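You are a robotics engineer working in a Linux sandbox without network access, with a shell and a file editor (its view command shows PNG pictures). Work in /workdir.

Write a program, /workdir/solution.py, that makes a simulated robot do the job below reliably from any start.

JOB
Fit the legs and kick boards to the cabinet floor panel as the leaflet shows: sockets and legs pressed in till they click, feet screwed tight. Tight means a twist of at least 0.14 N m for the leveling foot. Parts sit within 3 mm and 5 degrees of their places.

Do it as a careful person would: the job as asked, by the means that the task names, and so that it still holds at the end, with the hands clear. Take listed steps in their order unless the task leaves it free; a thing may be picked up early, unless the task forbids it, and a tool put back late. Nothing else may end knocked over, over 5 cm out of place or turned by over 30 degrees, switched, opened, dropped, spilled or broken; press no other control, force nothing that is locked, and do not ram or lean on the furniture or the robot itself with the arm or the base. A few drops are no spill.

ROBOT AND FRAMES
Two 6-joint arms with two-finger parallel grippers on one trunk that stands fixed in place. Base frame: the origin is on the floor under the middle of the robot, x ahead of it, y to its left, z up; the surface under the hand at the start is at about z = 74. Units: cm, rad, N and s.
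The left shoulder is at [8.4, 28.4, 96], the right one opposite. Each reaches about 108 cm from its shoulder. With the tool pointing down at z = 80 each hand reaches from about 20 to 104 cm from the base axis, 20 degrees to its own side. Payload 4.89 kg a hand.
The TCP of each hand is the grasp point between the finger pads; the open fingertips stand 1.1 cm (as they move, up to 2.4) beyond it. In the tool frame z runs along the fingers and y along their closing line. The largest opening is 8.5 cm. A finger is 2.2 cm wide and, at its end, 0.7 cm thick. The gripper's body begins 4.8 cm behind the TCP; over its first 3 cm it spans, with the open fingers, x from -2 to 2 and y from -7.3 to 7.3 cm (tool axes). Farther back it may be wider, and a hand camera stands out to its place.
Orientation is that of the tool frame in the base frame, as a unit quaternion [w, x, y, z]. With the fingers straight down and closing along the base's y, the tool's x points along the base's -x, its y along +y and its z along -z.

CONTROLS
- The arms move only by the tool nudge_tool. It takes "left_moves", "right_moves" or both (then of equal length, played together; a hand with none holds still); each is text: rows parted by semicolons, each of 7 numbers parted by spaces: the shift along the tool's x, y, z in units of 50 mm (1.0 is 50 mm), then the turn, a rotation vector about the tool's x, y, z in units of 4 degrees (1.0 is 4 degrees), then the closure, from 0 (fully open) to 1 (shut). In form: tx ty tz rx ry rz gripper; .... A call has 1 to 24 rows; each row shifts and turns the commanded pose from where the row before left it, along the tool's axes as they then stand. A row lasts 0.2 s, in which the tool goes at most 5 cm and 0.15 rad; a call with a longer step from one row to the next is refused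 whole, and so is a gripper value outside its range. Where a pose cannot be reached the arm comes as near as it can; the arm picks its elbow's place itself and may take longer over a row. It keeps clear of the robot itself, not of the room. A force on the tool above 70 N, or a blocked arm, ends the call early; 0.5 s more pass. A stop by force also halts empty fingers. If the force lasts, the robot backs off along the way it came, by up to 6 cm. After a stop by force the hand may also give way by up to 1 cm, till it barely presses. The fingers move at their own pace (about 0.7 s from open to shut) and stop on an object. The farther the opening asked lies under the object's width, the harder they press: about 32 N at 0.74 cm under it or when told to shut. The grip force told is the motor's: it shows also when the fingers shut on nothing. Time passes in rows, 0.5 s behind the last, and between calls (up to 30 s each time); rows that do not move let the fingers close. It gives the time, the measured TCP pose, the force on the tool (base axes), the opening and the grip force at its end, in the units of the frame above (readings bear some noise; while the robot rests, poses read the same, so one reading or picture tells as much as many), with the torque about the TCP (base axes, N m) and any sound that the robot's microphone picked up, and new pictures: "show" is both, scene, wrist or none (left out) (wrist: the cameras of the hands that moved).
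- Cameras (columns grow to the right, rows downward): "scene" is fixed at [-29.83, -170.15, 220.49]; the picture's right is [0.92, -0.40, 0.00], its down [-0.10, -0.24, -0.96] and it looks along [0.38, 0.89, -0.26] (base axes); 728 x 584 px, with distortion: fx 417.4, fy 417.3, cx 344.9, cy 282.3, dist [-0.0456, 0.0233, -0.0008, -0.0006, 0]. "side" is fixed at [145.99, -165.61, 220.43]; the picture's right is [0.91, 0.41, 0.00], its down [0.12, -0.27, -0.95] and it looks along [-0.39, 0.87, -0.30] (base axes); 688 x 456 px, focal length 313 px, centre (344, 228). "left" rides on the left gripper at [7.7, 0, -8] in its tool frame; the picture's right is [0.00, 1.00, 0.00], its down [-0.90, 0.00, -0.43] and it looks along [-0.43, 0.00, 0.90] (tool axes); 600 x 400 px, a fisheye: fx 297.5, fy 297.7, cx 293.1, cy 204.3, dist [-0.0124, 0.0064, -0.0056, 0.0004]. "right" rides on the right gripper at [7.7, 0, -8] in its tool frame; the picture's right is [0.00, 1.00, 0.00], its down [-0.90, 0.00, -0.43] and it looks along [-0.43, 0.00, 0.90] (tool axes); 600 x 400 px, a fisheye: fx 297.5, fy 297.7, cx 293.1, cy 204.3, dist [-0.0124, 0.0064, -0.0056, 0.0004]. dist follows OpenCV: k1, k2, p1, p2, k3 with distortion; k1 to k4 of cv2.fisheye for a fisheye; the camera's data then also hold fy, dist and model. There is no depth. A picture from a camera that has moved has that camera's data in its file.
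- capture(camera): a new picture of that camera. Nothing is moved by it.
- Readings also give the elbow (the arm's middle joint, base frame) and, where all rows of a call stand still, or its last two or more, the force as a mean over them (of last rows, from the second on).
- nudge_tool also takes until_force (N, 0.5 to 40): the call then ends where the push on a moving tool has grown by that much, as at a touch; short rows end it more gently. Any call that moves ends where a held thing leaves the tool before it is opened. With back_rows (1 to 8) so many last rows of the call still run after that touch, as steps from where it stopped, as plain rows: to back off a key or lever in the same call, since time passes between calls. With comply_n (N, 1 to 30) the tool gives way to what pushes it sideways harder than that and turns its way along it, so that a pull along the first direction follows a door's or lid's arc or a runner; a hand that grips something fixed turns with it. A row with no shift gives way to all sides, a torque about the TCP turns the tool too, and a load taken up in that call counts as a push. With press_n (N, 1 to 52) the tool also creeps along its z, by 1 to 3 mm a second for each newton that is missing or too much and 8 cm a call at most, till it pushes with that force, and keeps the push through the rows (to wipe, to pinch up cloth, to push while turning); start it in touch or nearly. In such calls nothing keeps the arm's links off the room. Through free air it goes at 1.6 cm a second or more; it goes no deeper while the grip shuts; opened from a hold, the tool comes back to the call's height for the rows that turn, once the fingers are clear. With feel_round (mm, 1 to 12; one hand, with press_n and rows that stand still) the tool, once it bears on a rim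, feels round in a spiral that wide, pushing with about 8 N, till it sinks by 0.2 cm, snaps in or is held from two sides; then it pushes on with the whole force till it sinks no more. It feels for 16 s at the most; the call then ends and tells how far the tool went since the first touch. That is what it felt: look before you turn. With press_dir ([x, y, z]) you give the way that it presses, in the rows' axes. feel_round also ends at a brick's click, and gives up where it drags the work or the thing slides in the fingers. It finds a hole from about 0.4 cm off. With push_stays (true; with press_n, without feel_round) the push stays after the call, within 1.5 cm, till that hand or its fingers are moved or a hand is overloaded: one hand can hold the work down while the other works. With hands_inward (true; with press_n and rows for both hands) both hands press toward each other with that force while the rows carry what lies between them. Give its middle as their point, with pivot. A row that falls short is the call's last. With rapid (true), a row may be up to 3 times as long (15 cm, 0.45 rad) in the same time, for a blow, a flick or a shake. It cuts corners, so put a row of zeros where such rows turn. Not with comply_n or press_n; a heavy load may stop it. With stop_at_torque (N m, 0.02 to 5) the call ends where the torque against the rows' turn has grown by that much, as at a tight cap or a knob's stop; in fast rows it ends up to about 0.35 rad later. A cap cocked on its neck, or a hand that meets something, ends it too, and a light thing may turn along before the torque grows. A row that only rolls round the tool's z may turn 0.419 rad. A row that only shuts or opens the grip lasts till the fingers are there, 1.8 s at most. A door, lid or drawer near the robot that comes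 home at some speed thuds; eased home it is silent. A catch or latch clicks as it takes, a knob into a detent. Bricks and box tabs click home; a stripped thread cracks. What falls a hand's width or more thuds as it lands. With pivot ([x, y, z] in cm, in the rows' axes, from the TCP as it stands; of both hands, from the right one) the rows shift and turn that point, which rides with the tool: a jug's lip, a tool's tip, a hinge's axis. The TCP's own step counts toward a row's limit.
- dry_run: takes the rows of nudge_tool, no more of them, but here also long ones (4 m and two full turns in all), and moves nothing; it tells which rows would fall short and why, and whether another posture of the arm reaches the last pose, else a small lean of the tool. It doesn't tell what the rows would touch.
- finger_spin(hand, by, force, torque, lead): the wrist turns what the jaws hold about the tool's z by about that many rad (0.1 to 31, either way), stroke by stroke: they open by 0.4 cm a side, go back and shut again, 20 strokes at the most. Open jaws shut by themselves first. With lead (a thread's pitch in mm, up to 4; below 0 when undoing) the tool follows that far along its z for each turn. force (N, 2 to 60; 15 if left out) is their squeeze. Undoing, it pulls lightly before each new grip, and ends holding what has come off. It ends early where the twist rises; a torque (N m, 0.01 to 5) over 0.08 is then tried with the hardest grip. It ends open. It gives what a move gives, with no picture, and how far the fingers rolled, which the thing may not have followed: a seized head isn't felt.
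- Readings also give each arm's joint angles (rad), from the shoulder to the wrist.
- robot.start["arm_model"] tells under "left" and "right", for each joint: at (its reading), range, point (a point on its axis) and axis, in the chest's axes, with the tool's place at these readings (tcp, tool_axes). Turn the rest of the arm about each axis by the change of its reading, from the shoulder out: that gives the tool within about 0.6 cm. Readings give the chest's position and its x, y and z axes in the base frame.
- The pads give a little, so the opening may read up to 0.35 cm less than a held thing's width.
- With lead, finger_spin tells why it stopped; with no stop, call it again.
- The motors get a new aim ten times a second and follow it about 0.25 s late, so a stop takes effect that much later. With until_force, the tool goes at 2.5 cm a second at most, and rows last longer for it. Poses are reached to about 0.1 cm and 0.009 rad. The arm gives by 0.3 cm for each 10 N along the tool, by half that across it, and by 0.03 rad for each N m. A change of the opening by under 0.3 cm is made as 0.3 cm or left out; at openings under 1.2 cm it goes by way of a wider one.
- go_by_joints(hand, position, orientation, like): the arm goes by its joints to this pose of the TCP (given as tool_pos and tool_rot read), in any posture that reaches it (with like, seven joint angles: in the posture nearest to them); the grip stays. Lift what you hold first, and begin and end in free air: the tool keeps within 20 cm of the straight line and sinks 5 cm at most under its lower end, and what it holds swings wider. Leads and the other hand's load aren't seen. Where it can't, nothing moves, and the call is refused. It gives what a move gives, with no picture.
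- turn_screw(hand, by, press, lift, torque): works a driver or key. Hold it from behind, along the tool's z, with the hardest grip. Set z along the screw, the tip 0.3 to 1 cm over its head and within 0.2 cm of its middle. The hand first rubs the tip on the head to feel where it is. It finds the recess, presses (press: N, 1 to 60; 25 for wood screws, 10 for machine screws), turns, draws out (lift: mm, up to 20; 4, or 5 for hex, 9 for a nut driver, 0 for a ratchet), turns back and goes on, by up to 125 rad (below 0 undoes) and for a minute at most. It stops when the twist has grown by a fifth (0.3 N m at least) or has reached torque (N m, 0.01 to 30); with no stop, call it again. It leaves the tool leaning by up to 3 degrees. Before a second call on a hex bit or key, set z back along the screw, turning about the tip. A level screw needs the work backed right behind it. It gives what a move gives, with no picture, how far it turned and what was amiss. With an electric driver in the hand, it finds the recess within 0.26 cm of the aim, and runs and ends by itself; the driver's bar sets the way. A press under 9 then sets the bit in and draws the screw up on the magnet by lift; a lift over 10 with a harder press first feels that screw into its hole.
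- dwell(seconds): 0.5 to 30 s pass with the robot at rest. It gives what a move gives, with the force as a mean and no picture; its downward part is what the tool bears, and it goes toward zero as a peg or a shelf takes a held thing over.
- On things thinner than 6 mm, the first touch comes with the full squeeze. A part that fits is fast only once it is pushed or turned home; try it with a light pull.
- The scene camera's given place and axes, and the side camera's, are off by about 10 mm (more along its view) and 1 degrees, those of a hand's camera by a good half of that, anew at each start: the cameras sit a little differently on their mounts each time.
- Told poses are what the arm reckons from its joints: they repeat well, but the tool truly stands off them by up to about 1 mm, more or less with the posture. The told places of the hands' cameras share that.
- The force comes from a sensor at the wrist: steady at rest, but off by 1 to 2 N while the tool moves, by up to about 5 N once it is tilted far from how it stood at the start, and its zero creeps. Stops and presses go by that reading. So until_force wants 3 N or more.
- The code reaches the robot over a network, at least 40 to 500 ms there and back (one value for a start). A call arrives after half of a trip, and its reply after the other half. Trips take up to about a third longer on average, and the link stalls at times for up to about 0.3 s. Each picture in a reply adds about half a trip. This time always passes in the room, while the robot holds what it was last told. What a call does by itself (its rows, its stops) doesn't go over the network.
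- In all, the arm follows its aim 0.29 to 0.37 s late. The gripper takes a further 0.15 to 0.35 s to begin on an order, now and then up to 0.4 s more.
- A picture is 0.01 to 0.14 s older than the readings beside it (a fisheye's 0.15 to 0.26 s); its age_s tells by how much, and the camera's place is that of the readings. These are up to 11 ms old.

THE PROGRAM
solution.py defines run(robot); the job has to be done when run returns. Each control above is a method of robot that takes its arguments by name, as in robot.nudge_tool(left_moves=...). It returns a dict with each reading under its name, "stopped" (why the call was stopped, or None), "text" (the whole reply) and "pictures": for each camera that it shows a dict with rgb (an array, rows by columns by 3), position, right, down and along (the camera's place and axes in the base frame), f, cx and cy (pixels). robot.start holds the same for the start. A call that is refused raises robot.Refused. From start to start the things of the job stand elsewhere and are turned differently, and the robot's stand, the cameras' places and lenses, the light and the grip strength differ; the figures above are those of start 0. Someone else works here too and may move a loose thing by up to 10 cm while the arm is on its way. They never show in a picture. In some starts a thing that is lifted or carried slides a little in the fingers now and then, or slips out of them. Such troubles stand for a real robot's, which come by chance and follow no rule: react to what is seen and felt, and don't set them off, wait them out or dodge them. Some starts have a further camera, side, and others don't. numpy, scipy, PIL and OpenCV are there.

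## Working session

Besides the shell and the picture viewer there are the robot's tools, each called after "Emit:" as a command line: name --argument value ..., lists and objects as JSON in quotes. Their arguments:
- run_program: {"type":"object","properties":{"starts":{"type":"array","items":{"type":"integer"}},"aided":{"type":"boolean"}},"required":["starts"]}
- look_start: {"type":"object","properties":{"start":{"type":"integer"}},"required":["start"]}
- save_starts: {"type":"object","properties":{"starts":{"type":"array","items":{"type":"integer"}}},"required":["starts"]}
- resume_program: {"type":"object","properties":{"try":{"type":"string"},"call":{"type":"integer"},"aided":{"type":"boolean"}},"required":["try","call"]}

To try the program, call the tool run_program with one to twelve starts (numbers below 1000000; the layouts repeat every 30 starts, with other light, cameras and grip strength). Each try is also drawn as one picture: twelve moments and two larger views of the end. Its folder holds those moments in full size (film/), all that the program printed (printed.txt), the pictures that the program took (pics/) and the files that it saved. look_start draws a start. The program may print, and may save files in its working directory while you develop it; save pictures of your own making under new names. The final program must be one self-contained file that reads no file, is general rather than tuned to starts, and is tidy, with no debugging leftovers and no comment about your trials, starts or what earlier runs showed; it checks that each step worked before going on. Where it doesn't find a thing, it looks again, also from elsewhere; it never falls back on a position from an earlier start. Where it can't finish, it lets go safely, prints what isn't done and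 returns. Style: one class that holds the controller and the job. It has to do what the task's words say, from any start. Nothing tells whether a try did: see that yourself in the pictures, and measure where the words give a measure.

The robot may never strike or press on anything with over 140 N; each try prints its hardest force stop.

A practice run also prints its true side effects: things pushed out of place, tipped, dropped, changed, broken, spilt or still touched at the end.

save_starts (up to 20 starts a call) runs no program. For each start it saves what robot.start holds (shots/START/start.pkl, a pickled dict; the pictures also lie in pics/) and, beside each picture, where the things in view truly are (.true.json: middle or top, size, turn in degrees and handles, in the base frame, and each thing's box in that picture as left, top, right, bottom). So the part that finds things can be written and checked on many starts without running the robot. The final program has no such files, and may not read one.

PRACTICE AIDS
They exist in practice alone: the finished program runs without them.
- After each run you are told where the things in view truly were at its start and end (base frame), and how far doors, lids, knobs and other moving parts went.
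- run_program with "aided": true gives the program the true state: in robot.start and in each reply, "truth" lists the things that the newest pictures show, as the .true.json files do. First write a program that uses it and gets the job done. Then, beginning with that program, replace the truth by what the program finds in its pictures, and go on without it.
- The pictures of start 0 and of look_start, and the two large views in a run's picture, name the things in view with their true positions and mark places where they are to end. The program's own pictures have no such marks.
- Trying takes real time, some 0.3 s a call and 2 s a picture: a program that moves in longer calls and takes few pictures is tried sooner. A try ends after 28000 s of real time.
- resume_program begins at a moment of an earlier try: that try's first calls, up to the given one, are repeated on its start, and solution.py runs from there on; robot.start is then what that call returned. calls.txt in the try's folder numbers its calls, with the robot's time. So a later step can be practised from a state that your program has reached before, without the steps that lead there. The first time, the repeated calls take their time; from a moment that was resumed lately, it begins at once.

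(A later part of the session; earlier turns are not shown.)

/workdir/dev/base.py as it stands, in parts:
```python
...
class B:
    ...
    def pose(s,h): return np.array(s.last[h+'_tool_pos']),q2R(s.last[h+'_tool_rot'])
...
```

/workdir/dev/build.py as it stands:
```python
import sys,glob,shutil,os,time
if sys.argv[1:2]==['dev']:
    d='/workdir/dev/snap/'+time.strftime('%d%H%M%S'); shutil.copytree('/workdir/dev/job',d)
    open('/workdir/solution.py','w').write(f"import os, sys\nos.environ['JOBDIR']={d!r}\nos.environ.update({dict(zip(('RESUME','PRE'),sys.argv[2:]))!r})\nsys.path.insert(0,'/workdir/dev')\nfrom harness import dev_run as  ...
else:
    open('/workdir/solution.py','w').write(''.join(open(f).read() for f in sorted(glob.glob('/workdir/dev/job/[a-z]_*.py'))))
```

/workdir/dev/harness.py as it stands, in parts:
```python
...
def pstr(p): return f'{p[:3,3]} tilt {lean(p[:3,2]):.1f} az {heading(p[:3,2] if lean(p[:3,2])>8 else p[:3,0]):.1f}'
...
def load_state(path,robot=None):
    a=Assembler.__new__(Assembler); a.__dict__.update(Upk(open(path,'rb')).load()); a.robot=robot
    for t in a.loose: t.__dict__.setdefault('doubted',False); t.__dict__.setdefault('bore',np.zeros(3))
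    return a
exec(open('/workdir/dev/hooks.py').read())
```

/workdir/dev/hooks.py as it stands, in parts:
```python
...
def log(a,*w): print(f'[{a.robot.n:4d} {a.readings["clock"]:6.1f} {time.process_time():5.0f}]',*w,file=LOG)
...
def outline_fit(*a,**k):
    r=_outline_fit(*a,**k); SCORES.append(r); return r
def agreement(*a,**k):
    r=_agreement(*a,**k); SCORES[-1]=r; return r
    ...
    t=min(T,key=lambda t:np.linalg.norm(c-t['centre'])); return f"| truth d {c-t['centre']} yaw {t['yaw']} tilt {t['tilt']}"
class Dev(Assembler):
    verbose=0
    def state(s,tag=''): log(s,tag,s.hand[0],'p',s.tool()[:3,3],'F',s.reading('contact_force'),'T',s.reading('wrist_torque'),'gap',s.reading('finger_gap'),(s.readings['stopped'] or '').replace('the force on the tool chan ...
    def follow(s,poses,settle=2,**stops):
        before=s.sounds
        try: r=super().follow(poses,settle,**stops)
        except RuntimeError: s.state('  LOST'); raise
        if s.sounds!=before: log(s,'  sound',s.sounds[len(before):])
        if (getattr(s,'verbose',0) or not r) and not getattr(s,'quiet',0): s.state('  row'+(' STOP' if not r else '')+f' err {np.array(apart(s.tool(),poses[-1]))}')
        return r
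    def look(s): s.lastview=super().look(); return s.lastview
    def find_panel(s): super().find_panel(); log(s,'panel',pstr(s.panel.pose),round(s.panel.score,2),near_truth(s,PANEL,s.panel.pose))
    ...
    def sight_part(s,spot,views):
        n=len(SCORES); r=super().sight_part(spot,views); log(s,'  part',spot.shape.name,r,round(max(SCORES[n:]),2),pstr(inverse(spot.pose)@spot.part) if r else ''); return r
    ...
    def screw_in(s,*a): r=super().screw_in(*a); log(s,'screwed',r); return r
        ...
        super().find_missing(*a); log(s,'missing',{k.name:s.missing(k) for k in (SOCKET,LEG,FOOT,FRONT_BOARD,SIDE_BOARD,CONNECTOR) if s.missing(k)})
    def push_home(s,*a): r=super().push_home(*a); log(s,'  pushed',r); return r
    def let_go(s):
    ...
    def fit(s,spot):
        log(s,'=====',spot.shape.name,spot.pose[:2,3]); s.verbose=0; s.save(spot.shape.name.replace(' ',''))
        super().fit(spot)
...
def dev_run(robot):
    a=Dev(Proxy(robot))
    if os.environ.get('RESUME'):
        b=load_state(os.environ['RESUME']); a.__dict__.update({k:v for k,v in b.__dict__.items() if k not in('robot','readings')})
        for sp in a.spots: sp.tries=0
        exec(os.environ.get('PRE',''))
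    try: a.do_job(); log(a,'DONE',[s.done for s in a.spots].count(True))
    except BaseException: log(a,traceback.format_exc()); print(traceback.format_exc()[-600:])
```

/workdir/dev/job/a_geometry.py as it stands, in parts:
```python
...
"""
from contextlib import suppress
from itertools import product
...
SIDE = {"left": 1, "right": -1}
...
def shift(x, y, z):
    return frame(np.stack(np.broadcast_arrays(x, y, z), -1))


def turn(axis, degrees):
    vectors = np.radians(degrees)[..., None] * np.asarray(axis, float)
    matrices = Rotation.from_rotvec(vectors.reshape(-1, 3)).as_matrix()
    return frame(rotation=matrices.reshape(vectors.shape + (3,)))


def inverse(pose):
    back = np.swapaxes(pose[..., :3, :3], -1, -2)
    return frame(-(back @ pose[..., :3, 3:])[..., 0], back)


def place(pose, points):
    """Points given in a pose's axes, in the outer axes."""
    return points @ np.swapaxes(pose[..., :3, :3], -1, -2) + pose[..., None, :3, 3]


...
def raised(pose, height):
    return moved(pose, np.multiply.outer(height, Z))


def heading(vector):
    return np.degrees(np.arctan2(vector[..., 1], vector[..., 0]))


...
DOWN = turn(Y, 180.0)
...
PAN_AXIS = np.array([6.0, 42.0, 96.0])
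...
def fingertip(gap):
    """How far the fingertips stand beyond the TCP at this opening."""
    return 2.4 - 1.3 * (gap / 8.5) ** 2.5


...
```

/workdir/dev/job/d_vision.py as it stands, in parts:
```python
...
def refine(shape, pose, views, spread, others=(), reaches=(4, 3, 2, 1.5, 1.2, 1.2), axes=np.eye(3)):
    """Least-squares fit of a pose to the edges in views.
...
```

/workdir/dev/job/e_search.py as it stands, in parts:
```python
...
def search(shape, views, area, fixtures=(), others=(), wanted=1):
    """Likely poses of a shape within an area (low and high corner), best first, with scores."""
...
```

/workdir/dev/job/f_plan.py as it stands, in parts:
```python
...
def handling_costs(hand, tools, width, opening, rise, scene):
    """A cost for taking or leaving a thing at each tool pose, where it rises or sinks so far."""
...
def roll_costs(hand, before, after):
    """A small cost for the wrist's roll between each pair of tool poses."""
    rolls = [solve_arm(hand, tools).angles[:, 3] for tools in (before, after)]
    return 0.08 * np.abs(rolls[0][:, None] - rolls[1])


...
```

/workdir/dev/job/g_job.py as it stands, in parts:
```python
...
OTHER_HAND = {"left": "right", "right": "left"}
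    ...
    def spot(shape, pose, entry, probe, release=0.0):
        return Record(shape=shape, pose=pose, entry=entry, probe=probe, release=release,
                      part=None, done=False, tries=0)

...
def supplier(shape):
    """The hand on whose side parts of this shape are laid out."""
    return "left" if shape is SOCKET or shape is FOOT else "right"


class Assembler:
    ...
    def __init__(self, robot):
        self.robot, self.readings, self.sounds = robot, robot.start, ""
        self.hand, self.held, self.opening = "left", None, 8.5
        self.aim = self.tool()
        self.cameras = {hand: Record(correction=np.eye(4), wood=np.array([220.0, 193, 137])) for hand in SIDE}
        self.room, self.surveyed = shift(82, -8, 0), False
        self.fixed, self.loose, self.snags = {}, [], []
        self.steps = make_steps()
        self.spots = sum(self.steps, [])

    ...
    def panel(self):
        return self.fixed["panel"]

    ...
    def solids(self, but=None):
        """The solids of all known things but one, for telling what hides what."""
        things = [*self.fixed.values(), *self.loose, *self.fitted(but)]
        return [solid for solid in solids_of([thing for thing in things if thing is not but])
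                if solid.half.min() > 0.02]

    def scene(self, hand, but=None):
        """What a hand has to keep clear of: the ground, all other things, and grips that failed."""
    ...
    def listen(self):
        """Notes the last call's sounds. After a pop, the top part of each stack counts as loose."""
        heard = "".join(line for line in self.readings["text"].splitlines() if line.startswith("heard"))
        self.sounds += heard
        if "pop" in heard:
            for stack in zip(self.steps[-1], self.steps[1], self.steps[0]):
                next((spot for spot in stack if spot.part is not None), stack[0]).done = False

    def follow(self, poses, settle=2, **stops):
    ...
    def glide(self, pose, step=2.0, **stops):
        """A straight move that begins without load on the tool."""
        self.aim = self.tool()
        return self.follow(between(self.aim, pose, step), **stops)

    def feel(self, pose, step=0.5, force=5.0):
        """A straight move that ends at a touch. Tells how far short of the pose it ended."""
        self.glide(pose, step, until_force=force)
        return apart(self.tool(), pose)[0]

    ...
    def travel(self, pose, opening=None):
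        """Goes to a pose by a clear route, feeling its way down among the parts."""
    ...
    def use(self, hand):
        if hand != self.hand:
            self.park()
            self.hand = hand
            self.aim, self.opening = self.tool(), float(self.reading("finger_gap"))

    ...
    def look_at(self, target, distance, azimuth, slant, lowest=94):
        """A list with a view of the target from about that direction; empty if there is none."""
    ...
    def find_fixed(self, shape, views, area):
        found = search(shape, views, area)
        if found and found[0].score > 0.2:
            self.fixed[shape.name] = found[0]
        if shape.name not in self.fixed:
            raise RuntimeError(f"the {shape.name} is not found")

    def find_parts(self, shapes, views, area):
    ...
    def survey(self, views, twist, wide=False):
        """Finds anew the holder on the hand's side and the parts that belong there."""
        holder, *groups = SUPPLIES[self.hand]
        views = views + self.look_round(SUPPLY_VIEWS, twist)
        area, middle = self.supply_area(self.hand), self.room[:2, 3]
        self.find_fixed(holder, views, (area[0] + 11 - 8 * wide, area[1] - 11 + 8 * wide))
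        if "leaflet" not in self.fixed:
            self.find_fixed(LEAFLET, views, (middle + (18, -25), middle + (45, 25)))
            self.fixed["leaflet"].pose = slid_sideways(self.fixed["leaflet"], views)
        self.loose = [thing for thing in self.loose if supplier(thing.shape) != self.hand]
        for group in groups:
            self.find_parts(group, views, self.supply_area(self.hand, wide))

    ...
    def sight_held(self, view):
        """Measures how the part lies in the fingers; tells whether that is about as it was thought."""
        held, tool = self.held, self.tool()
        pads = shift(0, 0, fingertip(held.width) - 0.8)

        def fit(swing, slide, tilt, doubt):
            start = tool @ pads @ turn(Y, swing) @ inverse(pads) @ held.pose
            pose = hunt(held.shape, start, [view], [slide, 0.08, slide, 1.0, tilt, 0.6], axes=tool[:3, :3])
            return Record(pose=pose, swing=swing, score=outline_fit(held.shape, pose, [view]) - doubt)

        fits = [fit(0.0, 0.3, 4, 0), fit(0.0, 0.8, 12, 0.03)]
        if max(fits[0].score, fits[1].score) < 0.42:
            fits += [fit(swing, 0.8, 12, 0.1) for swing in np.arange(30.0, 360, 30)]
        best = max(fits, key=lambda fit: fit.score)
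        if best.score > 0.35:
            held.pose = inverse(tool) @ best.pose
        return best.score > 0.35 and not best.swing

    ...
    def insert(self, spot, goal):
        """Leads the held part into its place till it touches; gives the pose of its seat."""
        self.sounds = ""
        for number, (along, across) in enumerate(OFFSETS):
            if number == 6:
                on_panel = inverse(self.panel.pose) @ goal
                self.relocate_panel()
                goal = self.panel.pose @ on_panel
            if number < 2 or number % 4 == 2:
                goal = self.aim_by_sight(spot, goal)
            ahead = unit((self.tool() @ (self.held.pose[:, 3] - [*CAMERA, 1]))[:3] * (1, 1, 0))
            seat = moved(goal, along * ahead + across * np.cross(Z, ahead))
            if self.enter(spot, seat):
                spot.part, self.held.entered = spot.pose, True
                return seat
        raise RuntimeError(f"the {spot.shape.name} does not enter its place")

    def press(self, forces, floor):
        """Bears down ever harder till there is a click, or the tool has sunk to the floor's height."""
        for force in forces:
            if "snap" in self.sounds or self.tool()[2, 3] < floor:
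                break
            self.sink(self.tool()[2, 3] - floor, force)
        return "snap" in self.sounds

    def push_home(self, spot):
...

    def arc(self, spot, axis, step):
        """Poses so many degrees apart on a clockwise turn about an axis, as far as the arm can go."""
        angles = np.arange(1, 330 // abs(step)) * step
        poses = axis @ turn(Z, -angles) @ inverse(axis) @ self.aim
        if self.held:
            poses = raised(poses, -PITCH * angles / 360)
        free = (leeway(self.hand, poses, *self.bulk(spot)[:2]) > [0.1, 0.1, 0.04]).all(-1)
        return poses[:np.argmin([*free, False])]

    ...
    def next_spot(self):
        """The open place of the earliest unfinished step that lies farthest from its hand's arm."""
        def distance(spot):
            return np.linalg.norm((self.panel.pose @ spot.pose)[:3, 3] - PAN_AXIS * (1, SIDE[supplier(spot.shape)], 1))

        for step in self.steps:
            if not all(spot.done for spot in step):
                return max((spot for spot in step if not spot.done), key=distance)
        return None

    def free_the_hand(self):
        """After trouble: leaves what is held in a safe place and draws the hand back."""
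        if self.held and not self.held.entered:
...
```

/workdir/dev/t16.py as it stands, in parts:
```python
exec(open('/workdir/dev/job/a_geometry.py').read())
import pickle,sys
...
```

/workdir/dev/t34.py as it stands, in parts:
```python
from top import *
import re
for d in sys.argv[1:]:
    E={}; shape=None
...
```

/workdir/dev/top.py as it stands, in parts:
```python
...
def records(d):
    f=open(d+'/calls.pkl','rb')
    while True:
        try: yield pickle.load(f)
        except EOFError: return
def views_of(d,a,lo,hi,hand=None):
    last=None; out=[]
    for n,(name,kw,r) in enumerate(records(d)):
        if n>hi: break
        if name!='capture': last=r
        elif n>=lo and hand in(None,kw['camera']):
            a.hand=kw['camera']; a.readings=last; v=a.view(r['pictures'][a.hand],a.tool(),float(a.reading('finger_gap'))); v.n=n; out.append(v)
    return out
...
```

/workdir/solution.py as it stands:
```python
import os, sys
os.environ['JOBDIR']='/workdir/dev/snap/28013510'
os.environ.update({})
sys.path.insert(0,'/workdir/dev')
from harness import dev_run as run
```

View /workdir/view/a.png

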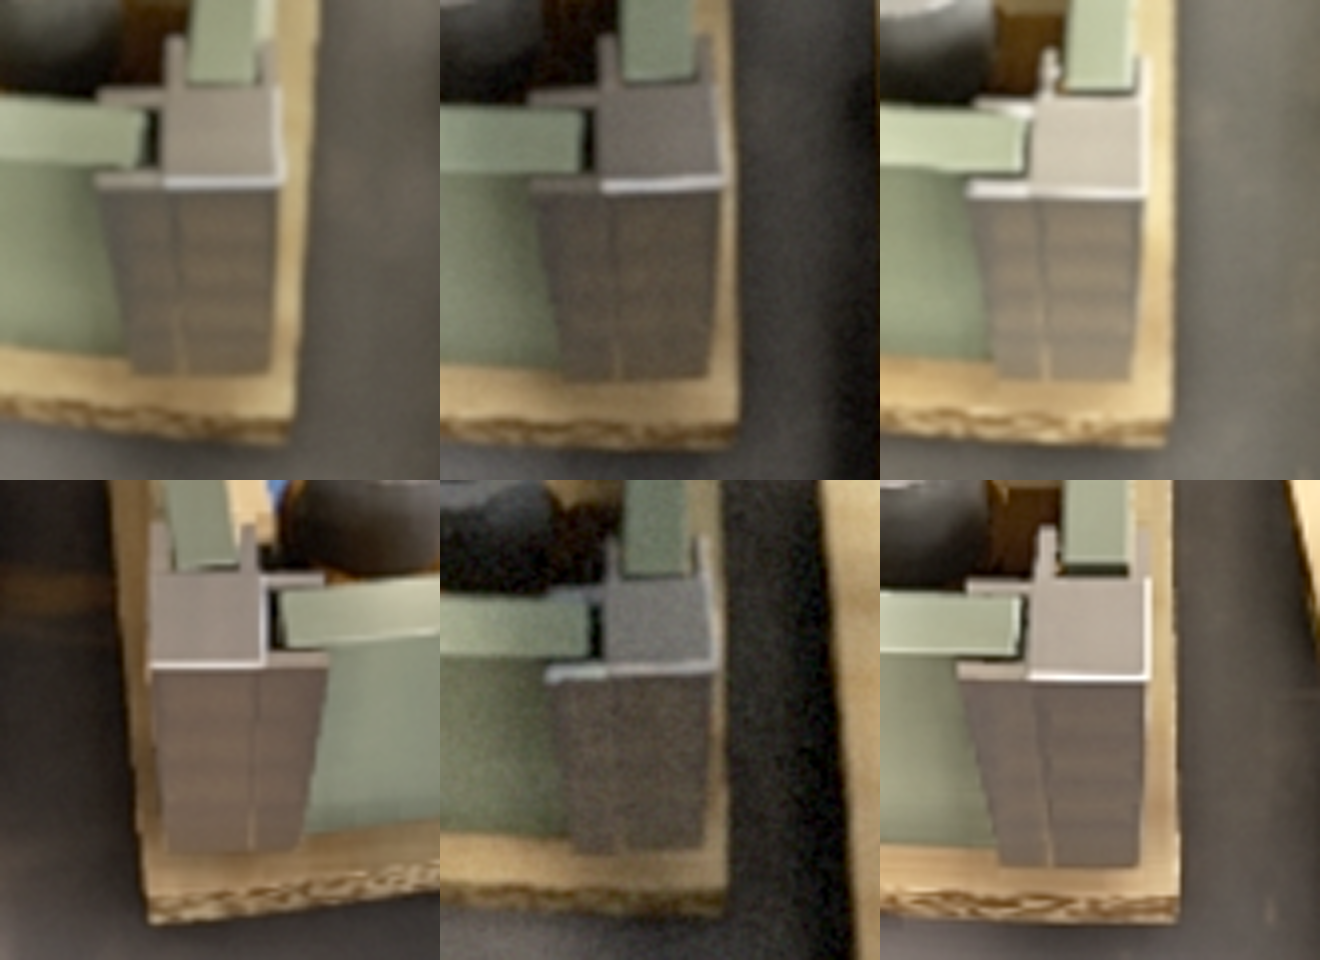

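```bash
cd /workdir/dev; cat > t37.py <<'E'
from top import *
for d in sorted(glob.glob('../runs/01[5-9]_*')):
    F=sorted(glob.glob(d+'/st_*foot.pkl'))
    if not F: continue
    f=F[0]; n=int(f.split('st_')[-1][:4]); a=load_state(f)
    V=views_of(d,a,n-9,n); sp=a.steps[4][0]; g=a.panel.pose@sp.pose; others=a.solids(sp)
    E=[]
    for k,(name,kw,r) in enumerate(records(d)):
        if k>n+60: break
        if k>=n-1 and r.get('truth'):
            T={t['name']:t for t in r['truth']}
            c=[t for k,t in T.items() if 'connector' in k]; p=[t for k,t in T.items() if 'panel' in k]
            if c and p: E.append(((c[0]['yaw']-heading(a.panel.pose[:3,0]))+45)%90-45); 
            if c and p and len(E)==1: tc=c[0]['centre']
    o=[]
    for v in V:
        fits=[refine(CONNECTOR,g@turn(Z,y),[v],[.15,.15,.05,.3,.3,6],others,(3,2,1.5,1.2,1.2)) for y in (-5.,0.,5.)]
        sc=[outline_fit(CONNECTOR,p,[v],others) for p in fits]
        p=inverse(g)@fits[np.argmax(sc)]
        o.append(' '.join(f'{heading((inverse(g)@q)[:3,0]):5.1f}' for q in fits)+f' -> {heading(p[:3,0]):5.1f} {max(sc):.2f} {p[:2,3]}')
    print(d[-11:],f'true {E[0] if E else 99:5.1f} |',' | '.join(o))
E
python3 t37.py
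```

```text
015_start31 true   0.9 |  -2.2  -0.4   1.1 ->  -0.4 0.63 [0.15 0.02] |  -2.0   0.6   6.2 ->   0.6 0.68 [0.16 0.  ]
015_start39 true   3.4 |  -3.6   3.0   4.3 ->   4.3 0.55 [ 0.05 -0.02] |  -2.3   4.0   6.4 ->   4.0 0.57 [ 0.08 -0.08]
015_start41 true  -5.6 |  -7.4  -3.9   1.5 ->  -3.9 0.56 [-0.13  0.12] |  -5.3  -4.2   1.7 ->  -4.2 0.55 [-0.11  0.15]
015_start43 true  -0.8 |  -4.6  -3.5   4.2 ->  -4.6 0.61 [0.02 0.07] |  -5.4  -2.8   2.1 ->  -5.4 0.62 [0.02 0.07]
016_start35 true  -0.3 |  -4.3  -1.4   4.4 ->  -4.3 0.64 [0.08 0.09] |  -3.5  -0.7   5.3 ->  -3.5 0.58 [0.11 0.08]
016_start37 true   0.9 |  -3.5  -0.9   3.8 ->  -0.9 0.60 [-0.    0.01] |  -2.1   0.5   1.4 ->   1.4 0.64 [0.04 0.04]
016_start45 true   0.3 |  -3.1   0.4   2.1 ->   0.4 0.57 [-0.   -0.01] |  -1.8   0.2   1.8 ->   0.2 0.61 [-0.01 -0.  ]
016_start48 true   1.1 |  -1.8   0.1   3.6 ->  -1.8 0.59 [ 0.03 -0.05] |  -2.3   0.7   4.3 ->   0.7 0.60 [0.04 0.  ]
017_start32 true  -1.7 |  -3.8  -1.2   0.8 ->  -1.2 0.53 [-0.11  0.07] |  -3.4  -1.0   1.9 ->  -1.0 0.57 [-0.04  0.07]
017_start34 true  -0.2 |  -4.7  -0.7   0.8 ->  -0.7 0.64 [-0.04  0.07] |  -4.2  -0.4   0.6 ->  -0.4 0.61 [0.   0.08]
017_start36 true   3.7 |  -3.4   2.5   5.6 ->   2.5 0.49 [ 0.07 -0.09] |  -1.7   3.3   5.5 ->   3.3 0.53 [ 0.06 -0.05]
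017_start38 true  -0.8 |  -4.8   0.0   0.8 ->   0.0 0.60 [-0.01  0.06] |  -4.9  -0.4   2.7 ->  -0.4 0.63 [-0.03  0.05]
017_start72 true   4.2 |  -3.0   1.9   5.6 ->   5.6 0.45 [-0.01 -0.01] |  -3.0   2.3   6.2 ->   2.3 0.51 [-0.04 -0.06]
017_start86 true   1.1 |  -4.6  -0.4   2.5 ->  -0.4 0.60 [0.04 0.02] |  -3.4   0.2   3.5 ->   0.2 0.58 [0.07 0.02]
018_start63 true   3.3 |  -0.7   3.9   6.9 ->   6.9 0.59 [ 0.07 -0.08] |   0.7   4.2   6.8 ->   4.2 0.61 [ 0.06 -0.1 ]
019_start40 true   0.5 |  -3.6  -1.3   3.4 ->  -1.3 0.52 [-0.03  0.06] |  -3.6  -1.8   2.6 ->  -1.8 0.60 [-0.05  0.09]
019_start44 true  -1.7 |  -4.1  -1.3   0.7 ->  -1.3 0.62 [-0.04  0.11] |  -5.4  -1.2   1.2 ->  -1.2 0.65 [-0.04  0.12]
019_start46 true  -0.6 |  -2.6   1.8   2.8 ->   1.8 0.59 [-0.03  0.04] |  -2.9   1.4   1.9 ->   1.9 0.66 [-0.05  0.05]
019_start47 true   1.7 |  -2.7  -1.0   2.2 ->  -1.0 0.57 [0.04 0.04] |  -4.2  -2.1   2.9 ->  -4.2 0.57 [-0.02  0.  ]
019_start49 true   2.3 |  -1.8   1.4   4.5 ->   4.5 0.48 [0.01 0.04] |  -2.3  -1.3   3.5 ->  -2.3 0.49 [ 0.06 -0.01]
019_start50 true   4.4 |   0.5   2.9   5.4 ->   2.9 0.56 [ 0.12 -0.07] |   0.9   2.6   3.5 ->   3.5 0.62 [ 0.09 -0.08]
019_start53 true   5.9 |  -1.2   4.8   5.8 ->   4.8 0.57 [ 0.08 -0.12] |  -0.3   4.1   6.1 ->   6.1 0.58 [ 0.12 -0.11]
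019_start54 true  -0.3 |  -2.0  -0.3   6.5 ->  -2.0 0.62 [ 0.09 -0.07] |  -3.1  -0.1   4.5 ->  -0.1 0.66 [ 0.12 -0.03]
019_start55 true  -1.1 |  -6.3  -0.7   1.0 ->   1.0 0.56 [-0.06  0.11] |  -5.7  -1.1   2.8 ->  -1.1 0.58 [-0.07  0.04]
019_start57 true   2.0 |  -1.2   1.7   3.6 ->   1.7 0.59 [ 0.02 -0.07] |  -0.8   1.5   2.9 ->   1.5 0.58 [ 0.03 -0.06]
019_start59 true  -1.1 |  -2.3  -1.1   1.8 ->  -1.1 0.69 [0.1  0.04] |  -1.9  -0.9   4.8 ->  -0.9 0.71 [0.11 0.01]
```

```bash
cd /workdir/runs; grep -l pop 01[4-9]*/log.txt; for d in 019_start57 019_start51; do echo $d; grep -B7 -A14 -m1 pop $d/log.txt | cut -c1-190; done; grep -h pop 01[4-9]*/log.txt | cut -c1-150
```

```text
019_start51/log.txt
019_start57/log.txt
019_start57
[ 343  932.1    97] screwed True
[ 343  932.1    97] secure True
[ 343  932.1    97] ===== foot [8.5 9.5]
[ 343  932.1    98] plan right foot [82.26 21.68 76.51] tilt 0.0 az -4.3 cost 3.5 final True open 6.8 lean 30->30 cam [-9.88 -5.71  5.46] tcp [-0.64 -0.37  2.39] goal [92.42  0.77 84.89] (0.
[ 348  945.0    98] take [82.51 21.83 76.53] tilt 0.6 az -7.4 moved [0.29 3.2 ] score [0.75] gap 4.8 35.3 F [ 0.6 -0.3 -0.8] | truth d [0.21 0.03 0.03] yaw -90.0 tilt 0
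[ 351  950.9    98]   held d [-0.04  0.06 -0.01] [-0.74 -0.43  0.15] score [0.49 0.49] | truth d [0.24 0.1  0.12] yaw -97.0 tilt 1
[ 351  950.9    98]   panel d [ 0.33 -0.22  0.03] [-0.04  0.    0.28] score 0.55 | truth d [0.19 0.05 0.08] yaw -90.0 tilt 0
[ 357  964.2    98]   sound heard: pop
[ 357  964.2    98]   sink 0.96 5 stop r p [92.06  0.4  88.52] F [ 0.2  0.6 -1.6] T [-0.02  0.08 -0.02] gap 4.8 in row 15 (right hand): force; 's line, as far along as the to
[ 357  964.2    98] enter True -0.57 lined [-0.07 -0.01  0.01] [0.13 0.12 0.15]
[ 358  966.4    98]   sound heard: snap
[ 358  966.4    98]   sink 0.60 4 stop r p [92.05  0.37 88.48] F [ 0.2 -0.1  0.3] T [0.   0.08 0.02] gap 4.8 in row 7 (right hand): force; 's line, as far along as the too
[ 359  969.0    98]   stroke False sank 0.05 r p [92.07  0.81 88.39] F [-6.6 -5.3  4.2] T [-0.05  0.14 -0.08] gap 4.8 
[ 364  983.5    98]   stroke False sank 0.12 r p [92.2   0.86 88.41] F [ 1.7 -0.5  3.8] T [-0.03  0.2   0.02] gap 4.8 
[ 369  997.9    99]   stroke False sank 0.12 r p [92.2   0.9  88.31] F [ 2.5 -0.3  2.5] T [0.01 0.17 0.06] gap 4.76 
[ 374 1011.9    99]   stroke False sank 0.12 r p [92.2   0.92 88.22] F [-5.3 -5.4  3.8] T [ 0.25  0.03 -0.04] gap 4.76 
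[ 379 1026.1    99]   stroke False sank 0.12 r p [92.2   0.96 88.24] F [0.7 2.  3.4] T [-0.1   0.16  0.02] gap 4.76 
[ 384 1040.3    99]   stroke False sank 0.12 r p [92.18  0.96 88.16] F [0.6 1.9 3.2] T [-0.06  0.12  0.03] gap 4.8 
[ 390 1058.4    99]   stroke True sank 0.13 r p [92.23  0.99 88.08] F [ 0.3  0.7 -0.3] T [0.02 0.05 0.05] gap 4.8 
[ 396 1076.5    99]   stroke True sank 0.13 r p [92.34  0.89 88.13] F [-6.1 -2.5  2.5] T [ 0.4   0.06 -0.03] gap 4.72 
[ 402 1094.4    99]   stroke True sank 0.13 r p [92.26  0.82 88.23] F [-0.6  2.9 -0.1] T [0.21 0.01 0.03] gap 4.8 
[ 408 1112.2    99]   row STOP err [1.18 0.67] r p [92.34  0.72 88.29] F [ 1.8  1.6 -0.3] T [-0.01  0.09 -0.16] gap 4.76 in row 8 (right hand): the torque grew by the amount asked; th
019_start51
[ 516 1563.3   335] ===== side board [  1.36 -13.3 ]
[ 516 1563.3   335] plan right side board [ 79.6  -52.69  79.33] tilt 0.1 az 10.7 cost 0.3 final True open 3.2 lean 0->0 cam [-11.06  -0.    11.39] tcp [-3.36  0.    3.39] goal [ 79.95 -22.1
[ 521 1576.5   335] take [ 79.65 -52.67  79.35] tilt 0.8 az 10.7 moved [0.05 0.66] score [0.73] gap 1.21 25.2 F [ 0.1 -1.8 -0.2] | truth d [ 0.06  0.   -0.02] yaw 11.0 tilt 2
[ 524 1582.8   336]   held d [-0.   -0.12 -0.11] [-0.66  0.26  0.19] score [0.71 0.72] | truth d [-0.02 -0.15  0.17] yaw -1.0 tilt 1
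[ 524 1582.8   336]   panel d [ 0.12  0.01 -0.05] [ 0.01 -0.02 -0.03] score 0.61 | truth d [ 0.07 -0.17  0.08] yaw -90.0 tilt 0
[ 530 1598.1   336]   sink 1.42 3 free r p [ 76.73 -21.95  86.29] F [ 0.5 -2.5 -1.3] T [ 0.36 -0.12  0.03] gap 1.21 
[ 530 1598.1   336] enter True -1.03 lined [-0.01  0.06  0.02] [0.07 0.06 0.08]
[ 531 1600.8   336]   sound heard: pop
[ 531 1600.8   336]   sink 2.43 5 stop r p [ 76.69 -21.97  84.92] F [-1.7 -2.1 -2.9] T [0.39 0.07 0.03] gap 1.21 in row 8 (right hand): force; 's line, as far along as the too
[ 532 1603.6   336]   sound heard: snap, pop
[ 532 1603.6   336]   sink 1.66 5 stop r p [ 76.77 -21.94  84.51] F [ 0.8 -1.5 -0.1] T [0.27 0.14 0.04] gap 1.21 in row 9 (right hand): force; 's line, as far along as the too
[ 533 1605.4   336]   sink 1.27 5 stop r p [ 76.79 -21.96  84.52] F [-0.2 -1.7 -0.5] T [ 0.29 -0.21  0.06] gap 1.21 in row 4 (right hand): force; 's line, as far along as the too
[ 533 1605.4   336]   release at 1.27
[ 534 1607.3   336]   sound heard: pop
[ 535 1610.4   336] secure False
[ 537 1612.9   336]   panel d [ 0.03 -0.02 -0.  ] [0.   0.   0.05] score 0.51 | truth d [ 0.1  -0.19  0.08] yaw -90.0 tilt 0
[ 537 1612.9   337]   part side board True 0.52 [-0.04  0.01  2.38] tilt 0.8 az 0.2
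[ 540 1623.1   337]   row STOP err [1.98 0.3 ] r p [ 78.8  -22.11  88.07] F [ 0.  -2.8  0.8] T [0.37 0.   0.03] gap 0.0 in row 16 (right hand): force; 's line, as far along as the to
[ 541 1625.9   337]   sink 1.98 14 stop r p [ 78.8  -22.09  88.07] F [ 0.2 -2.5  0.7] T [0.35 0.03 0.03] gap 0.0 in row 9 (right hand): force; 's line, as far along as the too
[ 542 1628.0   337]   pushed False
[ 542 1628.0   337] TROUBLE the side board is not home
[ 542 1628.0   337] ===== leg [8.5 9.5]
[ 531 1600.8   336]   sound heard: pop
[ 532 1603.6   336]   sound heard: snap, pop
[ 534 1607.3   336]   sound heard: pop
[ 357  964.2    98]   sound heard: pop
```

```bash
cd /workdir/runs; grep -h -B5 'pushed False' 019_start5[17]/log.txt | cut -c1-150 | sed -n 7,40p; grep -E 'survey|TROUBLE' 019_start51/log.txt | cut -c1-150
```

```text
--
[ 544 1631.4   337]   panel d [0. 0. 0.] [0. 0. 0.] score 0.43 | truth d [ 0.1  -0.19  0.08] yaw -90.0 tilt 0
[ 544 1631.4   337]   part leg True 0.67 [-0.12  0.07 -0.04] tilt 0.4 az 0.0
[ 548 1644.5   337]   sink 0.14 25 free r p [88.04  0.7  87.06] F [-5.6 -3.6 14.9] T [0.13 0.08 0.05] gap 0.0 
[ 549 1648.3   337]   sink 0.12 33 free r p [88.03  0.7  87.04] F [-9.6 -5.4 32.3] T [0.09 0.11 0.04] gap 0.0 
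[ 550 1652.4   337]   sink 0.10 40 free r p [88.03  0.67 87.02] F [-17.4  -8.4  53.1] T [0.02 0.27 0.09] gap 0.0 
[ 551 1654.5   337]   pushed False
--
[ 553 1657.1   338]   panel d [0. 0. 0.] [0. 0. 0.] score 0.42 | truth d [ 0.1  -0.19  0.08] yaw -90.0 tilt 0
[ 553 1657.1   338]   part leg True 0.67 [-0.09  0.05 -0.09] tilt 0.3 az -0.0
[ 557 1670.0   338]   sink 0.13 25 free r p [87.98  0.7  87.05] F [-2.5 -3.  15.8] T [0.11 0.05 0.07] gap 0.0 
[ 558 1673.7   338]   sink 0.11 33 free r p [87.97  0.7  87.03] F [-9.  -5.8 33.5] T [0.08 0.18 0.09] gap 0.0 
[ 559 1677.8   338]   sink 0.09 40 free r p [88.02  0.71 87.02] F [-17.1 -10.8  52.4] T [-0.04  0.29  0.15] gap 0.0 
[ 560 1679.9   338]   pushed False
--
[ 562 1682.5   338]   panel d [0. 0. 0.] [0. 0. 0.] score 0.43 | truth d [ 0.1  -0.19  0.08] yaw -90.0 tilt 0
[ 562 1682.5   338]   part leg True 0.65 [-0.12  0.08 -0.01] tilt 0.7 az -0.0
[ 566 1695.9   339]   sink 0.12 25 free r p [88.01  0.69 87.03] F [-5.8 -3.9 15.5] T [0.17 0.04 0.07] gap 0.0 
[ 567 1699.6   339]   sink 0.09 33 free r p [88.    0.69 87.02] F [-12.5  -6.3  32.9] T [0.1  0.15 0.07] gap 0.0 
[ 568 1703.7   339]   sink 0.08 40 free r p [87.98  0.71 87.  ] F [-18.3 -11.4  53.8] T [0.01 0.19 0.1 ] gap 0.0 
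[ 569 1705.7   339]   pushed False
--
[ 571 1708.3   339]   panel d [0. 0. 0.] [0. 0. 0.] score 0.42 | truth d [ 0.1  -0.19  0.08] yaw -91.0 tilt 0
[ 571 1708.3   339]   part leg True 0.67 [-0.1   0.07 -0.04] tilt 0.2 az -0.0
[ 575 1721.3   339]   sink 0.14 25 free r p [88.04  0.65 87.06] F [-5.9 -3.6 14.7] T [0.14 0.11 0.06] gap 0.0 
[ 576 1725.3   339]   sink 0.12 33 free r p [88.03  0.66 87.03] F [-10.1  -7.8  32. ] T [0.02 0.18 0.08] gap 0.0 
[ 577 1729.4   339]   sink 0.09 40 free r p [88.05  0.68 87.02] F [-18.2 -10.8  52.5] T [-0.08  0.26  0.1 ] gap 0.0 
[ 578 1731.5   339]   pushed False
[  19   43.0    54] survey right panel:0.79 rack:0.33 leaflet:0.76
[  36  113.1    77] survey left panel:0.79 rack:0.33 leaflet:0.76 tray:0.75
[ 176  534.3    96] TROUBLE the leg is not where it was
[ 195  585.9   157] survey right panel:0.79 rack:0.25 leaflet:0.76 tray:0.75
[ 542 1628.0   337] TROUBLE the side board is not home
[ 551 1654.5   337] TROUBLE the leg is not home
[ 560 1679.9   338] TROUBLE the leg is not home
[ 569 1705.7   339] TROUBLE the leg is not home
[ 578 1731.5   339] TROUBLE the leg is not home
```

```bash
cd /workdir/dev; cp -r job keep/v019; python3 - <<'E'
import re
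p='job/g_job.py'; s=open(p).read()
def rep(a,b):
    global s
    assert s.count(a)==1,(a,s.count(a)); s=s.replace(a,b)
rep('''        self.robot, self.readings, self.sounds = robot, robot.start, ""
''','''        self.robot, self.readings, self.clicked, self.pops = robot, robot.start, False, 0
''')
rep('''        """Notes the last call's sounds. After a pop, the top part of each stack counts as loose."""
        heard = "".join(line for line in self.readings["text"].splitlines() if line.startswith("heard"))
        self.sounds += heard
        if "pop" in heard:
            for stack in zip(self.steps[-1], self.steps[1], self.steps[0]):
                next((spot for spot in stack if spot.part is not None), stack[0]).done = False
''','''        """Notes the last call's sounds: a push fit snaps as it goes home, and pops as it comes out."""
        heard = " ".join(re.findall("^heard.*", self.readings["text"], re.MULTILINE))
        for sound in re.findall("snap|pop", heard):
            self.clicked = sound == "snap"
            self.pops = max(0, self.pops + (-1 if self.clicked else 1))
''')
rep('''        self.sounds = ""
        for number, (along''','''        self.clicked = False
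        for number, (along''')
rep('''            if "snap" in self.sounds or self.tool()[2, 3] < floor:''','''            if self.clicked or self.tool()[2, 3] < floor:''')
rep('''        return "snap" in self.sounds
''','''        return self.clicked
''')
rep('''        found = search(shape, views, area)
        if found and found[0].score > 0.2:
            self.fixed[shape.name] = found[0]
        if shape.name not in self.fixed:
            raise RuntimeError(f"the {shape.name} is not found")
''','''        """Finds a holder or the leaflet. One that is known keeps its place unless another fits much better."""
        found, least = search(shape, views, area, wanted=3), 0.2
        if shape.name in self.fixed:
            least = max(least, 1.3 * agreement(shape, self.fixed[shape.name].pose, views))
        if found and found[0].score > least:
            self.fixed[shape.name] = found[0]
        if shape.name not in self.fixed:
            raise RuntimeError(f"the {shape.name} is not found")
''')
rep('''        """Finds anew the holder on the hand's side and the parts that belong there."""''','''        """Finds the holder on the hand's side, and those of its parts that are not seen where they were."""''')
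rep('''        self.loose = [thing for thing in self.loose if supplier(thing.shape) != self.hand]
''','''        self.loose = [thing for thing in self.loose if supplier(thing.shape) != self.hand
                      or agreement(thing.shape, thing.pose, views, self.solids(thing)) > max(0.3, 0.8 * thing.score)]
''')
rep('''        fits = [fit(0.0, 0.3, 4, 0), fit(0.0, 0.8, 12, 0.03)]
        if max(fits[0].score, fits[1].score) < 0.42:''','''        fits = [fit(0.0, 0.12, 1.2, 0), fit(0.0, 0.3, 4, 0.02), fit(0.0, 0.8, 12, 0.05)]
        if max(each.score for each in fits) < 0.42:''')
a=s.index('    def push_home('); b=s.index('    def arc(')
s=s[:a]+'''    def handiest(self, tools, clear, gap, rise, but=None):
        """Changes to the hand that best reaches one of the tool poses by way of clear; gives its index."""
        for hand in (self.hand, OTHER_HAND[self.hand]):
            costs = handling_costs(hand, clear, gap, gap, rise, self.scene(hand, but))
            if np.isfinite(costs).any():
                self.use(hand)
                return (costs + roll_costs(hand, self.tool()[None], tools)[0]).argmin()
        raise RuntimeError("the fingertips do not reach the part")

    def push_home(self, spot):
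        """Pushes a part that stands in its place down with the fingertips; tells whether it is home."""
        shape = spot.shape
        gap = {"socket": 3.0, "leg": 1.6}.get(shape.name, 0.0)
        middle = shape.rings[:, 0].mean() if shape.size > 6 else 0
        top = self.panel.pose @ spot.pose @ shift(middle, 0, shape.points[:, 2].max())
        tilts = np.arange(-40.0, 41, 10)[:, None]
        tools = (top @ LEG.twins @ turn(Y, tilts) @ DOWN @ shift(np.sign(tilts), 0, -fingertip(gap))).reshape(-1, 4, 4)
        height = spot.part[2, 3] - spot.pose[2, 3] + 2
        tool = tools[self.handiest(tools, raised(tools, 0.4), gap, height, spot)]
        self.travel(raised(tool, height + 1), gap)
        self.clicked = False
        self.feel(raised(tool, -0.5), 0.3, 8.0)
        clicked = self.press((25, 33, 40) if shape.round else (14,), tool[2, 3] - 0.5)
        above = (self.tool() - tool)[2, 3]
        self.glide(raised(self.tool(), 5))
        return clicked or -0.4 < above < 0.3

    def square_up(self, spot):
        """Nudges one of the connector's outer faces flat against its board, since it can turn in its slots."""
        gap, faces = 1.0, np.array([shift(0.85, -0.95, 0.5) @ turn(Z, 90.0), shift(-0.95, 0.85, 0.5)])
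        fingers = (turn(Y, -np.arange(10.0, 51, 10))[:, None] @ shift(-1.1, 0, 0) @ turn(Z, np.array([0.0, 180.0]))
                   @ DOWN @ shift(0, 0, -fingertip(gap))).reshape(-1, 4, 4)
        start, end = ((self.panel.pose @ spot.pose @ faces[:, None] @ shift(inward, 0, 0) @ fingers).reshape(-1, 4, 4)
                      for inward in (-1.2, 0.25))
        best = self.handiest(start, start, gap, 6)
        self.travel(start[best], gap)
        self.feel(end[best], 0.08, 6.0)
        self.glide(start[best], 0.3)

'''+s[b:]
rep('''            spot.part, self.held.entered = spot.pose, True
            return self.screw_in(spot, seat)
        return self.push_home(spot) and self.sight_part(spot, self.look_at(*viewpoint))
''','''            spot.part, self.held.entered = spot.pose, True
            return self.screw_in(spot, seat) and self.push_home(spot)
        home = self.push_home(spot)
        if home and spot.shape is CONNECTOR:
            self.square_up(spot)
        return home and self.sight_part(spot, self.look_at(*viewpoint))
''')
rep('''        """The open place of the earliest unfinished step that lies farthest from its hand's arm."""
        def distance(spot):
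            return np.linalg.norm((self.panel.pose @ spot.pose)[:3, 3] - PAN_AXIS * (1, SIDE[supplier(spot.shape)], 1))

''','''        """The open place of the earliest unfinished step that lies farthest from its hand's arm.

        If something has popped out, the top part of each stack has to be pushed home again.
        """
        def distance(spot):
            return np.linalg.norm((self.panel.pose @ spot.pose)[:3, 3] - PAN_AXIS * (1, SIDE[supplier(spot.shape)], 1))

        for stack in zip(self.steps[-1], self.steps[1], self.steps[0]) if self.pops else ():
            next((spot for spot in stack if spot.part is not None), stack[0]).done = False
        self.pops = 0
''')
open(p,'w').write(s)
p='job/a_geometry.py'; s=open(p).read()
rep('from contextlib import','import re\nfrom contextlib import'); open(p,'w').write(s)
p='hooks.py'; s=open(p).read()
rep('''        before=s.sounds
''','')
rep('''        if s.sounds!=before: log(s,'  sound',s.sounds[len(before):])
''','')
rep('''    def look(s):''','''    def listen(s):
        for l in re.findall('^heard.*',s.readings['text'],re.M): log(s,'  sound',l)
        super().listen()
    def square_up(s,spot):
        log(s,'square',twist_truth(s)); s.verbose=1; super().square_up(spot); s.verbose=0; log(s,'squared',twist_truth(s))
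        if os.environ.get('TOPVIEW'): s.look_at((s.panel.pose@spot.pose)[:3,3]+4*Z,13,180,5,88)
        if os.environ.get('STOP'): raise KeyboardInterrupt
    def look(s):''')
rep('''class Dev(''','''def twist_truth(a):
    T={t['name']:t for t in a.robot.__dict__.get('seen',[])}; c=[t for k,t in T.items() if 'connector' in k]; p=[t for k,t in T.items() if 'panel' in k]
    if not(c and p): return ''
    return f"twist {(c[0]['yaw']-p[0]['yaw']+45)%90-45} at {place(turn(Z,-heading(a.panel.pose[:3,0])),np.subtract(c[0]['centre'],p[0]['centre'])[None])[0]} panel {p[0]['centre']} {p[0]['yaw']}"
class Dev(''')
open(p,'w').write(s)
p='harness.py'; s=open(p).read()
rep("a.robot=robot\n","a.robot=robot; a.__dict__.setdefault('pops',0); a.__dict__.setdefault('clicked',False)\n"); open(p,'w').write(s)
E
grep -n "sounds" job/*.py hooks.py; python3 -c "
from top import *
for n,(name,kw,r) in enumerate(records('../runs/019_start51')):
    if r.get('truth'): print([ (t['name'],t['centre'],t['yaw']) for t in r['truth']]); break
"
```

```text
job/g_job.py:124:        """Notes the last call's sounds: a push fit snaps as it goes home, and pops as it comes out."""
[('cabinet floor panel', [78.7, -8.8, 74.9], -90.0), ('front kick board', [77.1, -41.4, 79.3], 11.0), ('side kick board', [79.1, -49.9, 79.3], 11.0), ('corner connector', [90.4, -26.7, 79.3], 179.0), ('leg socket', [67.8, 13.9, 77.1], -85.0), ('cabinet leg', [63.8, -32.3, 76.8], -150.0), ('leveling foot', [77.0, 23.2, 76.5], -85.0), ('leg socket', [77.8, 14.8, 77.1], -85.0), ('cabinet leg', [70.8, -31.5, 76.8], 71.0), ('leveling foot', [87.0, 24.2, 76.5], -85.0), ('leg socket', [87.8, 15.7, 77.1], -85.0), ('cabinet leg', [76.6, -30.3, 76.8], 9.0), ('leveling foot', [66.3, 30.8, 76.5], -85.0), ('leg socket', [67.1, 22.3, 77.1],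 -85.0), ('cabinet leg', [82.0, -31.2, 79.4], -79.0), ('leveling foot', [76.3, 31.7, 76.5], -85.0)]
```

```bash
cd /workdir/dev; python3 - <<'E'
p='harness.py'; s=open(p).read()
p='hooks.py'; s=open(p).read()
s=s.replace("b=load_state(os.environ['RESUME']);","b=load_state(sorted(glob.glob(os.environ['RESUME'].replace('%S',os.getcwd().split('_start')[-1])))[0]);")
open(p,'w').write(s)
E
ls ../runs/019_start53/st_*foot* ../runs/015_start41/st_*foot* ../runs/019_start50/st_*foot* | grep -E '0(269|263|41|42)'; cd ..; python3 dev/build.py dev '/workdir/runs/01[59]_start%S/st_*foot.pkl' "a.steps[4][0].done=False; os.environ['STOP']=os.environ['TOPVIEW']='1'"; cat solution.py
cd dev; python3 - <<'E'
from top import *
for f in ['../runs/019_start53/st_0269_foot.pkl',sorted(glob.glob('../runs/015_start41/st_*foot.pkl'))[0]]:
    a=load_state(f); a.__class__=Assembler
    a.travel=lambda p,g=None: print('travel',pstr(p@DOWN),p[:3,0],g); a.feel=lambda p,*k: print('feel',p[:3,3]); a.glide=lambda p,*k: print('glide')
    print(f,a.hand,(a.panel.pose@a.steps[4][0].pose)[:3,3]); a.square_up(a.steps[4][0])
E
```

```text
../runs/015_start41/st_0419_foot.pkl
../runs/019_start50/st_0263_foot.pkl
../runs/019_start53/st_0269_foot.pkl
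../runs/019_start53/st_0429_foot.pkl
import os, sys
os.environ['JOBDIR']='/workdir/dev/snap/28020951'
os.environ.update({'RESUME': '/workdir/runs/01[59]_start%S/st_*foot.pkl', 'PRE': "a.steps[4][0].done=False; os.environ['STOP']=os.environ['TOPVIEW']='1'"})
sys.path.insert(0,'/workdir/dev')
from harness import dev_run as run
../runs/019_start53/st_0269_foot.pkl right [ 69.91 -20.94  79.92]
travel [ 66.34 -19.78  82.58] tilt 10.1 az 175.2 [-0.98  0.08 -0.18] 1.0
feel [ 67.79 -19.91  82.58]
glide
../runs/015_start41/st_0419_foot.pkl right [63.81  3.71 79.81]Traceback (most recent call last):
  File "<stdin>", line 5, in <module>
  File "g_job.py", line 669, in square_up
  File "g_job.py", line 638, in handiest
  File "g_job.py", line 87, in scene
AttributeError: 'Assembler' object has no attribute 'snags'
```

```bash
cd /workdir/dev; sed -i "s/a.__dict__.setdefault('pops',0);/a.__dict__.setdefault('pops',0); a.__dict__.setdefault('snags',[]);/" harness.py
```

```text
(no output)
```

Emit:
resume_program --try "019_start53" --call 269 --aided true

```text
start 53: the program ran to its end; ended at 734 s after 13 calls; force stops 0; side effects: none; picture: runs/020_start53/film.png
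truly, at the start (base frame, cm): cabinet floor panel middle [83.2, -8.7, 74.9], turned -95.0 degrees; front kick board middle [77.0, -40.8, 79.3], turned -4.0 degrees; side kick board middle [76.6, -49.6, 79.3], turned -4.0 degrees; corner connector middle [90.9, -32.5, 79.3], turned -94.0 degrees; leg socket middle [59.4, 13.4, 75.9], turned 72.0 degrees; cabinet leg middle [65.9, -30.8, 79.4], turned -94.0 degrees; leveling foot middle [77.0, 23.1, 76.5], turned -88.0 degrees; leg socket middle [77.3, 14.6, 77.1], turned -88.0 degrees; cabinet leg middle [72.0, -31.3, 79.4], turned -94.0 degrees; leveling foot middle [87.0, 23.4, 76.5], turned -88.0 degrees; leg socket middle [87.3, 14.9, 77.1], turned -88.0 degrees; cabinet leg middle [78.2, -31.8, 79.4], turned -94.0 degrees; leveling foot middle [66.8, 31.3, 76.5], turned -88.0 degrees; leg socket middle [67.0, 22.8, 77.1], turned -88.0 degrees; cabinet leg middle [85.0, -33.2, 76.8], turned 108.0 degrees; leveling foot middle [76.8, 31.6, 76.5], turned -88.0 degrees
truly, at the end (base frame, cm): cabinet floor panel middle [83.3, -8.7, 74.9], turned -95.0 degrees; front kick board middle [73.8, -6.5, 79.9], turned -95.0 degrees; side kick board middle [83.8, -19.5, 79.9], turned -4.0 degrees; corner connector middle [70.7, -20.6, 79.9], turned -94.0 degrees; leg socket middle [74.0, -17.4, 76.5], turned 39.0 degrees; cabinet leg middle [92.6, 0.0, 80.5], turned -72.0 degrees; leveling foot middle [77.0, 23.1, 76.5], turned -88.0 degrees; leg socket middle [92.6, 0.0, 76.5], turned -107.0 degrees; cabinet leg middle [75.7, 1.5, 80.5], turned -67.0 degrees; leveling foot middle [87.0, 23.4, 76.5], turned -88.0 degrees; leg socket middle [75.7, 1.5, 76.5], turned -98.0 degrees; cabinet leg middle [90.9, -18.9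, 80.5], turned -92.0 degrees; leveling foot middle [66.8, 31.3, 76.5], turned -88.0 degrees; leg socket middle [90.9, -18.9, 76.5], turned -113.0 degrees; cabinet leg middle [74.0, -17.4, 80.5], turned 140.0 degrees; leveling foot middle [76.8, 31.6, 76.5], turned -88.0 degrees
Traceback (most recent call last):
  File "<string>", line 121, in dev_run
  File "g_job.py", line 825, in do_job
  File "<string>", line 106, in work
  File "g_job.py", line 819, in work
  File "<string>", line 103, in fit
  File "g_job.py", line 784, in fit
  File "g_job.py", line 774, in mend
  File "<string>", line 40, in square_up
KeyboardInterrupt
```

Emit:
resume_program --try "015_start41" --call 419 --aided true

```text
start 41: the program ran to its end; ended at 1194 s after 13 calls; force stops 0; side effects: none; picture: runs/021_start41/film.png
truly, at the start (base frame, cm): cabinet floor panel middle [78.3, -7.0, 74.9], turned -173.0 degrees; front kick board middle [78.3, -41.3, 79.3], turned 5.0 degrees; side kick board middle [79.4, -50.1, 79.3], turned 5.0 degrees; corner connector middle [92.3, -33.2, 79.3], turned 34.0 degrees; leg socket middle [65.5, 14.4, 77.1], turned -88.0 degrees; cabinet leg middle [64.3, -32.9, 76.8], turned -59.0 degrees; leveling foot middle [75.2, 23.2, 76.5], turned -88.0 degrees; leg socket middle [75.5, 14.7, 77.1], turned -88.0 degrees; cabinet leg middle [75.0, -34.0, 76.8], turned 40.0 degrees; leveling foot middle [85.2, 23.5, 76.5], turned -88.0 degrees; leg socket middle [85.5, 15.0, 77.1], turned -88.0 degrees; cabinet leg middle [75.5, -28.0, 76.5], turned 135.0 degrees; leveling foot middle [65.0, 31.4, 76.5], turned -88.0 degrees; leg socket middle [65.2, 22.9, 77.1], turned -88.0 degrees; cabinet leg middle [80.8, -33.8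, 76.8], turned 170.0 degrees; leveling foot middle [75.0, 31.7, 76.5], turned -88.0 degrees
truly, at the end (base frame, cm): cabinet floor panel middle [78.4, -7.0, 74.9], turned -173.0 degrees; front kick board middle [78.7, 2.8, 79.9], turned -174.0 degrees; side kick board middle [68.0, -9.5, 79.9], turned -84.0 degrees; corner connector middle [64.6, 3.4, 79.9], turned -176.0 degrees; leg socket middle [86.9, 2.5, 76.5], turned -127.0 degrees; cabinet leg middle [86.9, 2.5, 80.5], turned -117.0 degrees; leveling foot middle [75.2, 23.2, 76.5], turned -88.0 degrees; leg socket middle [70.0, -16.5, 76.5], turned -105.0 degrees; cabinet leg middle [88.8, -14.4, 80.5], turned -76.0 degrees; leveling foot middle [85.2, 23.5, 76.5], turned -88.0 degrees; leg socket middle [68.0, 0.3, 76.5], turned -97.0 degrees; cabinet leg middle [68.0, 0.3, 80.5], turned 162.0 degrees; leveling foot middle [65.0, 31.4, 76.5], turned -88.0 degrees; leg socket middle [88.8, -14.4, 76.5], turned -119.0 degrees; cabinet leg middle [70.0, -16.5, 80.5], turned 171.0 degrees; leveling foot middle [75.0, 31.7, 76.5], turned -88.0 degrees
Traceback (most recent call last):
  File "<string>", line 121, in dev_run
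  File "g_job.py", line 825, in do_job
  File "<string>", line 106, in work
  File "g_job.py", line 819, in work
  File "<string>", line 103, in fit
  File "g_job.py", line 784, in fit
  File "g_job.py", line 774, in mend
  File "<string>", line 40, in square_up
KeyboardInterrupt
```

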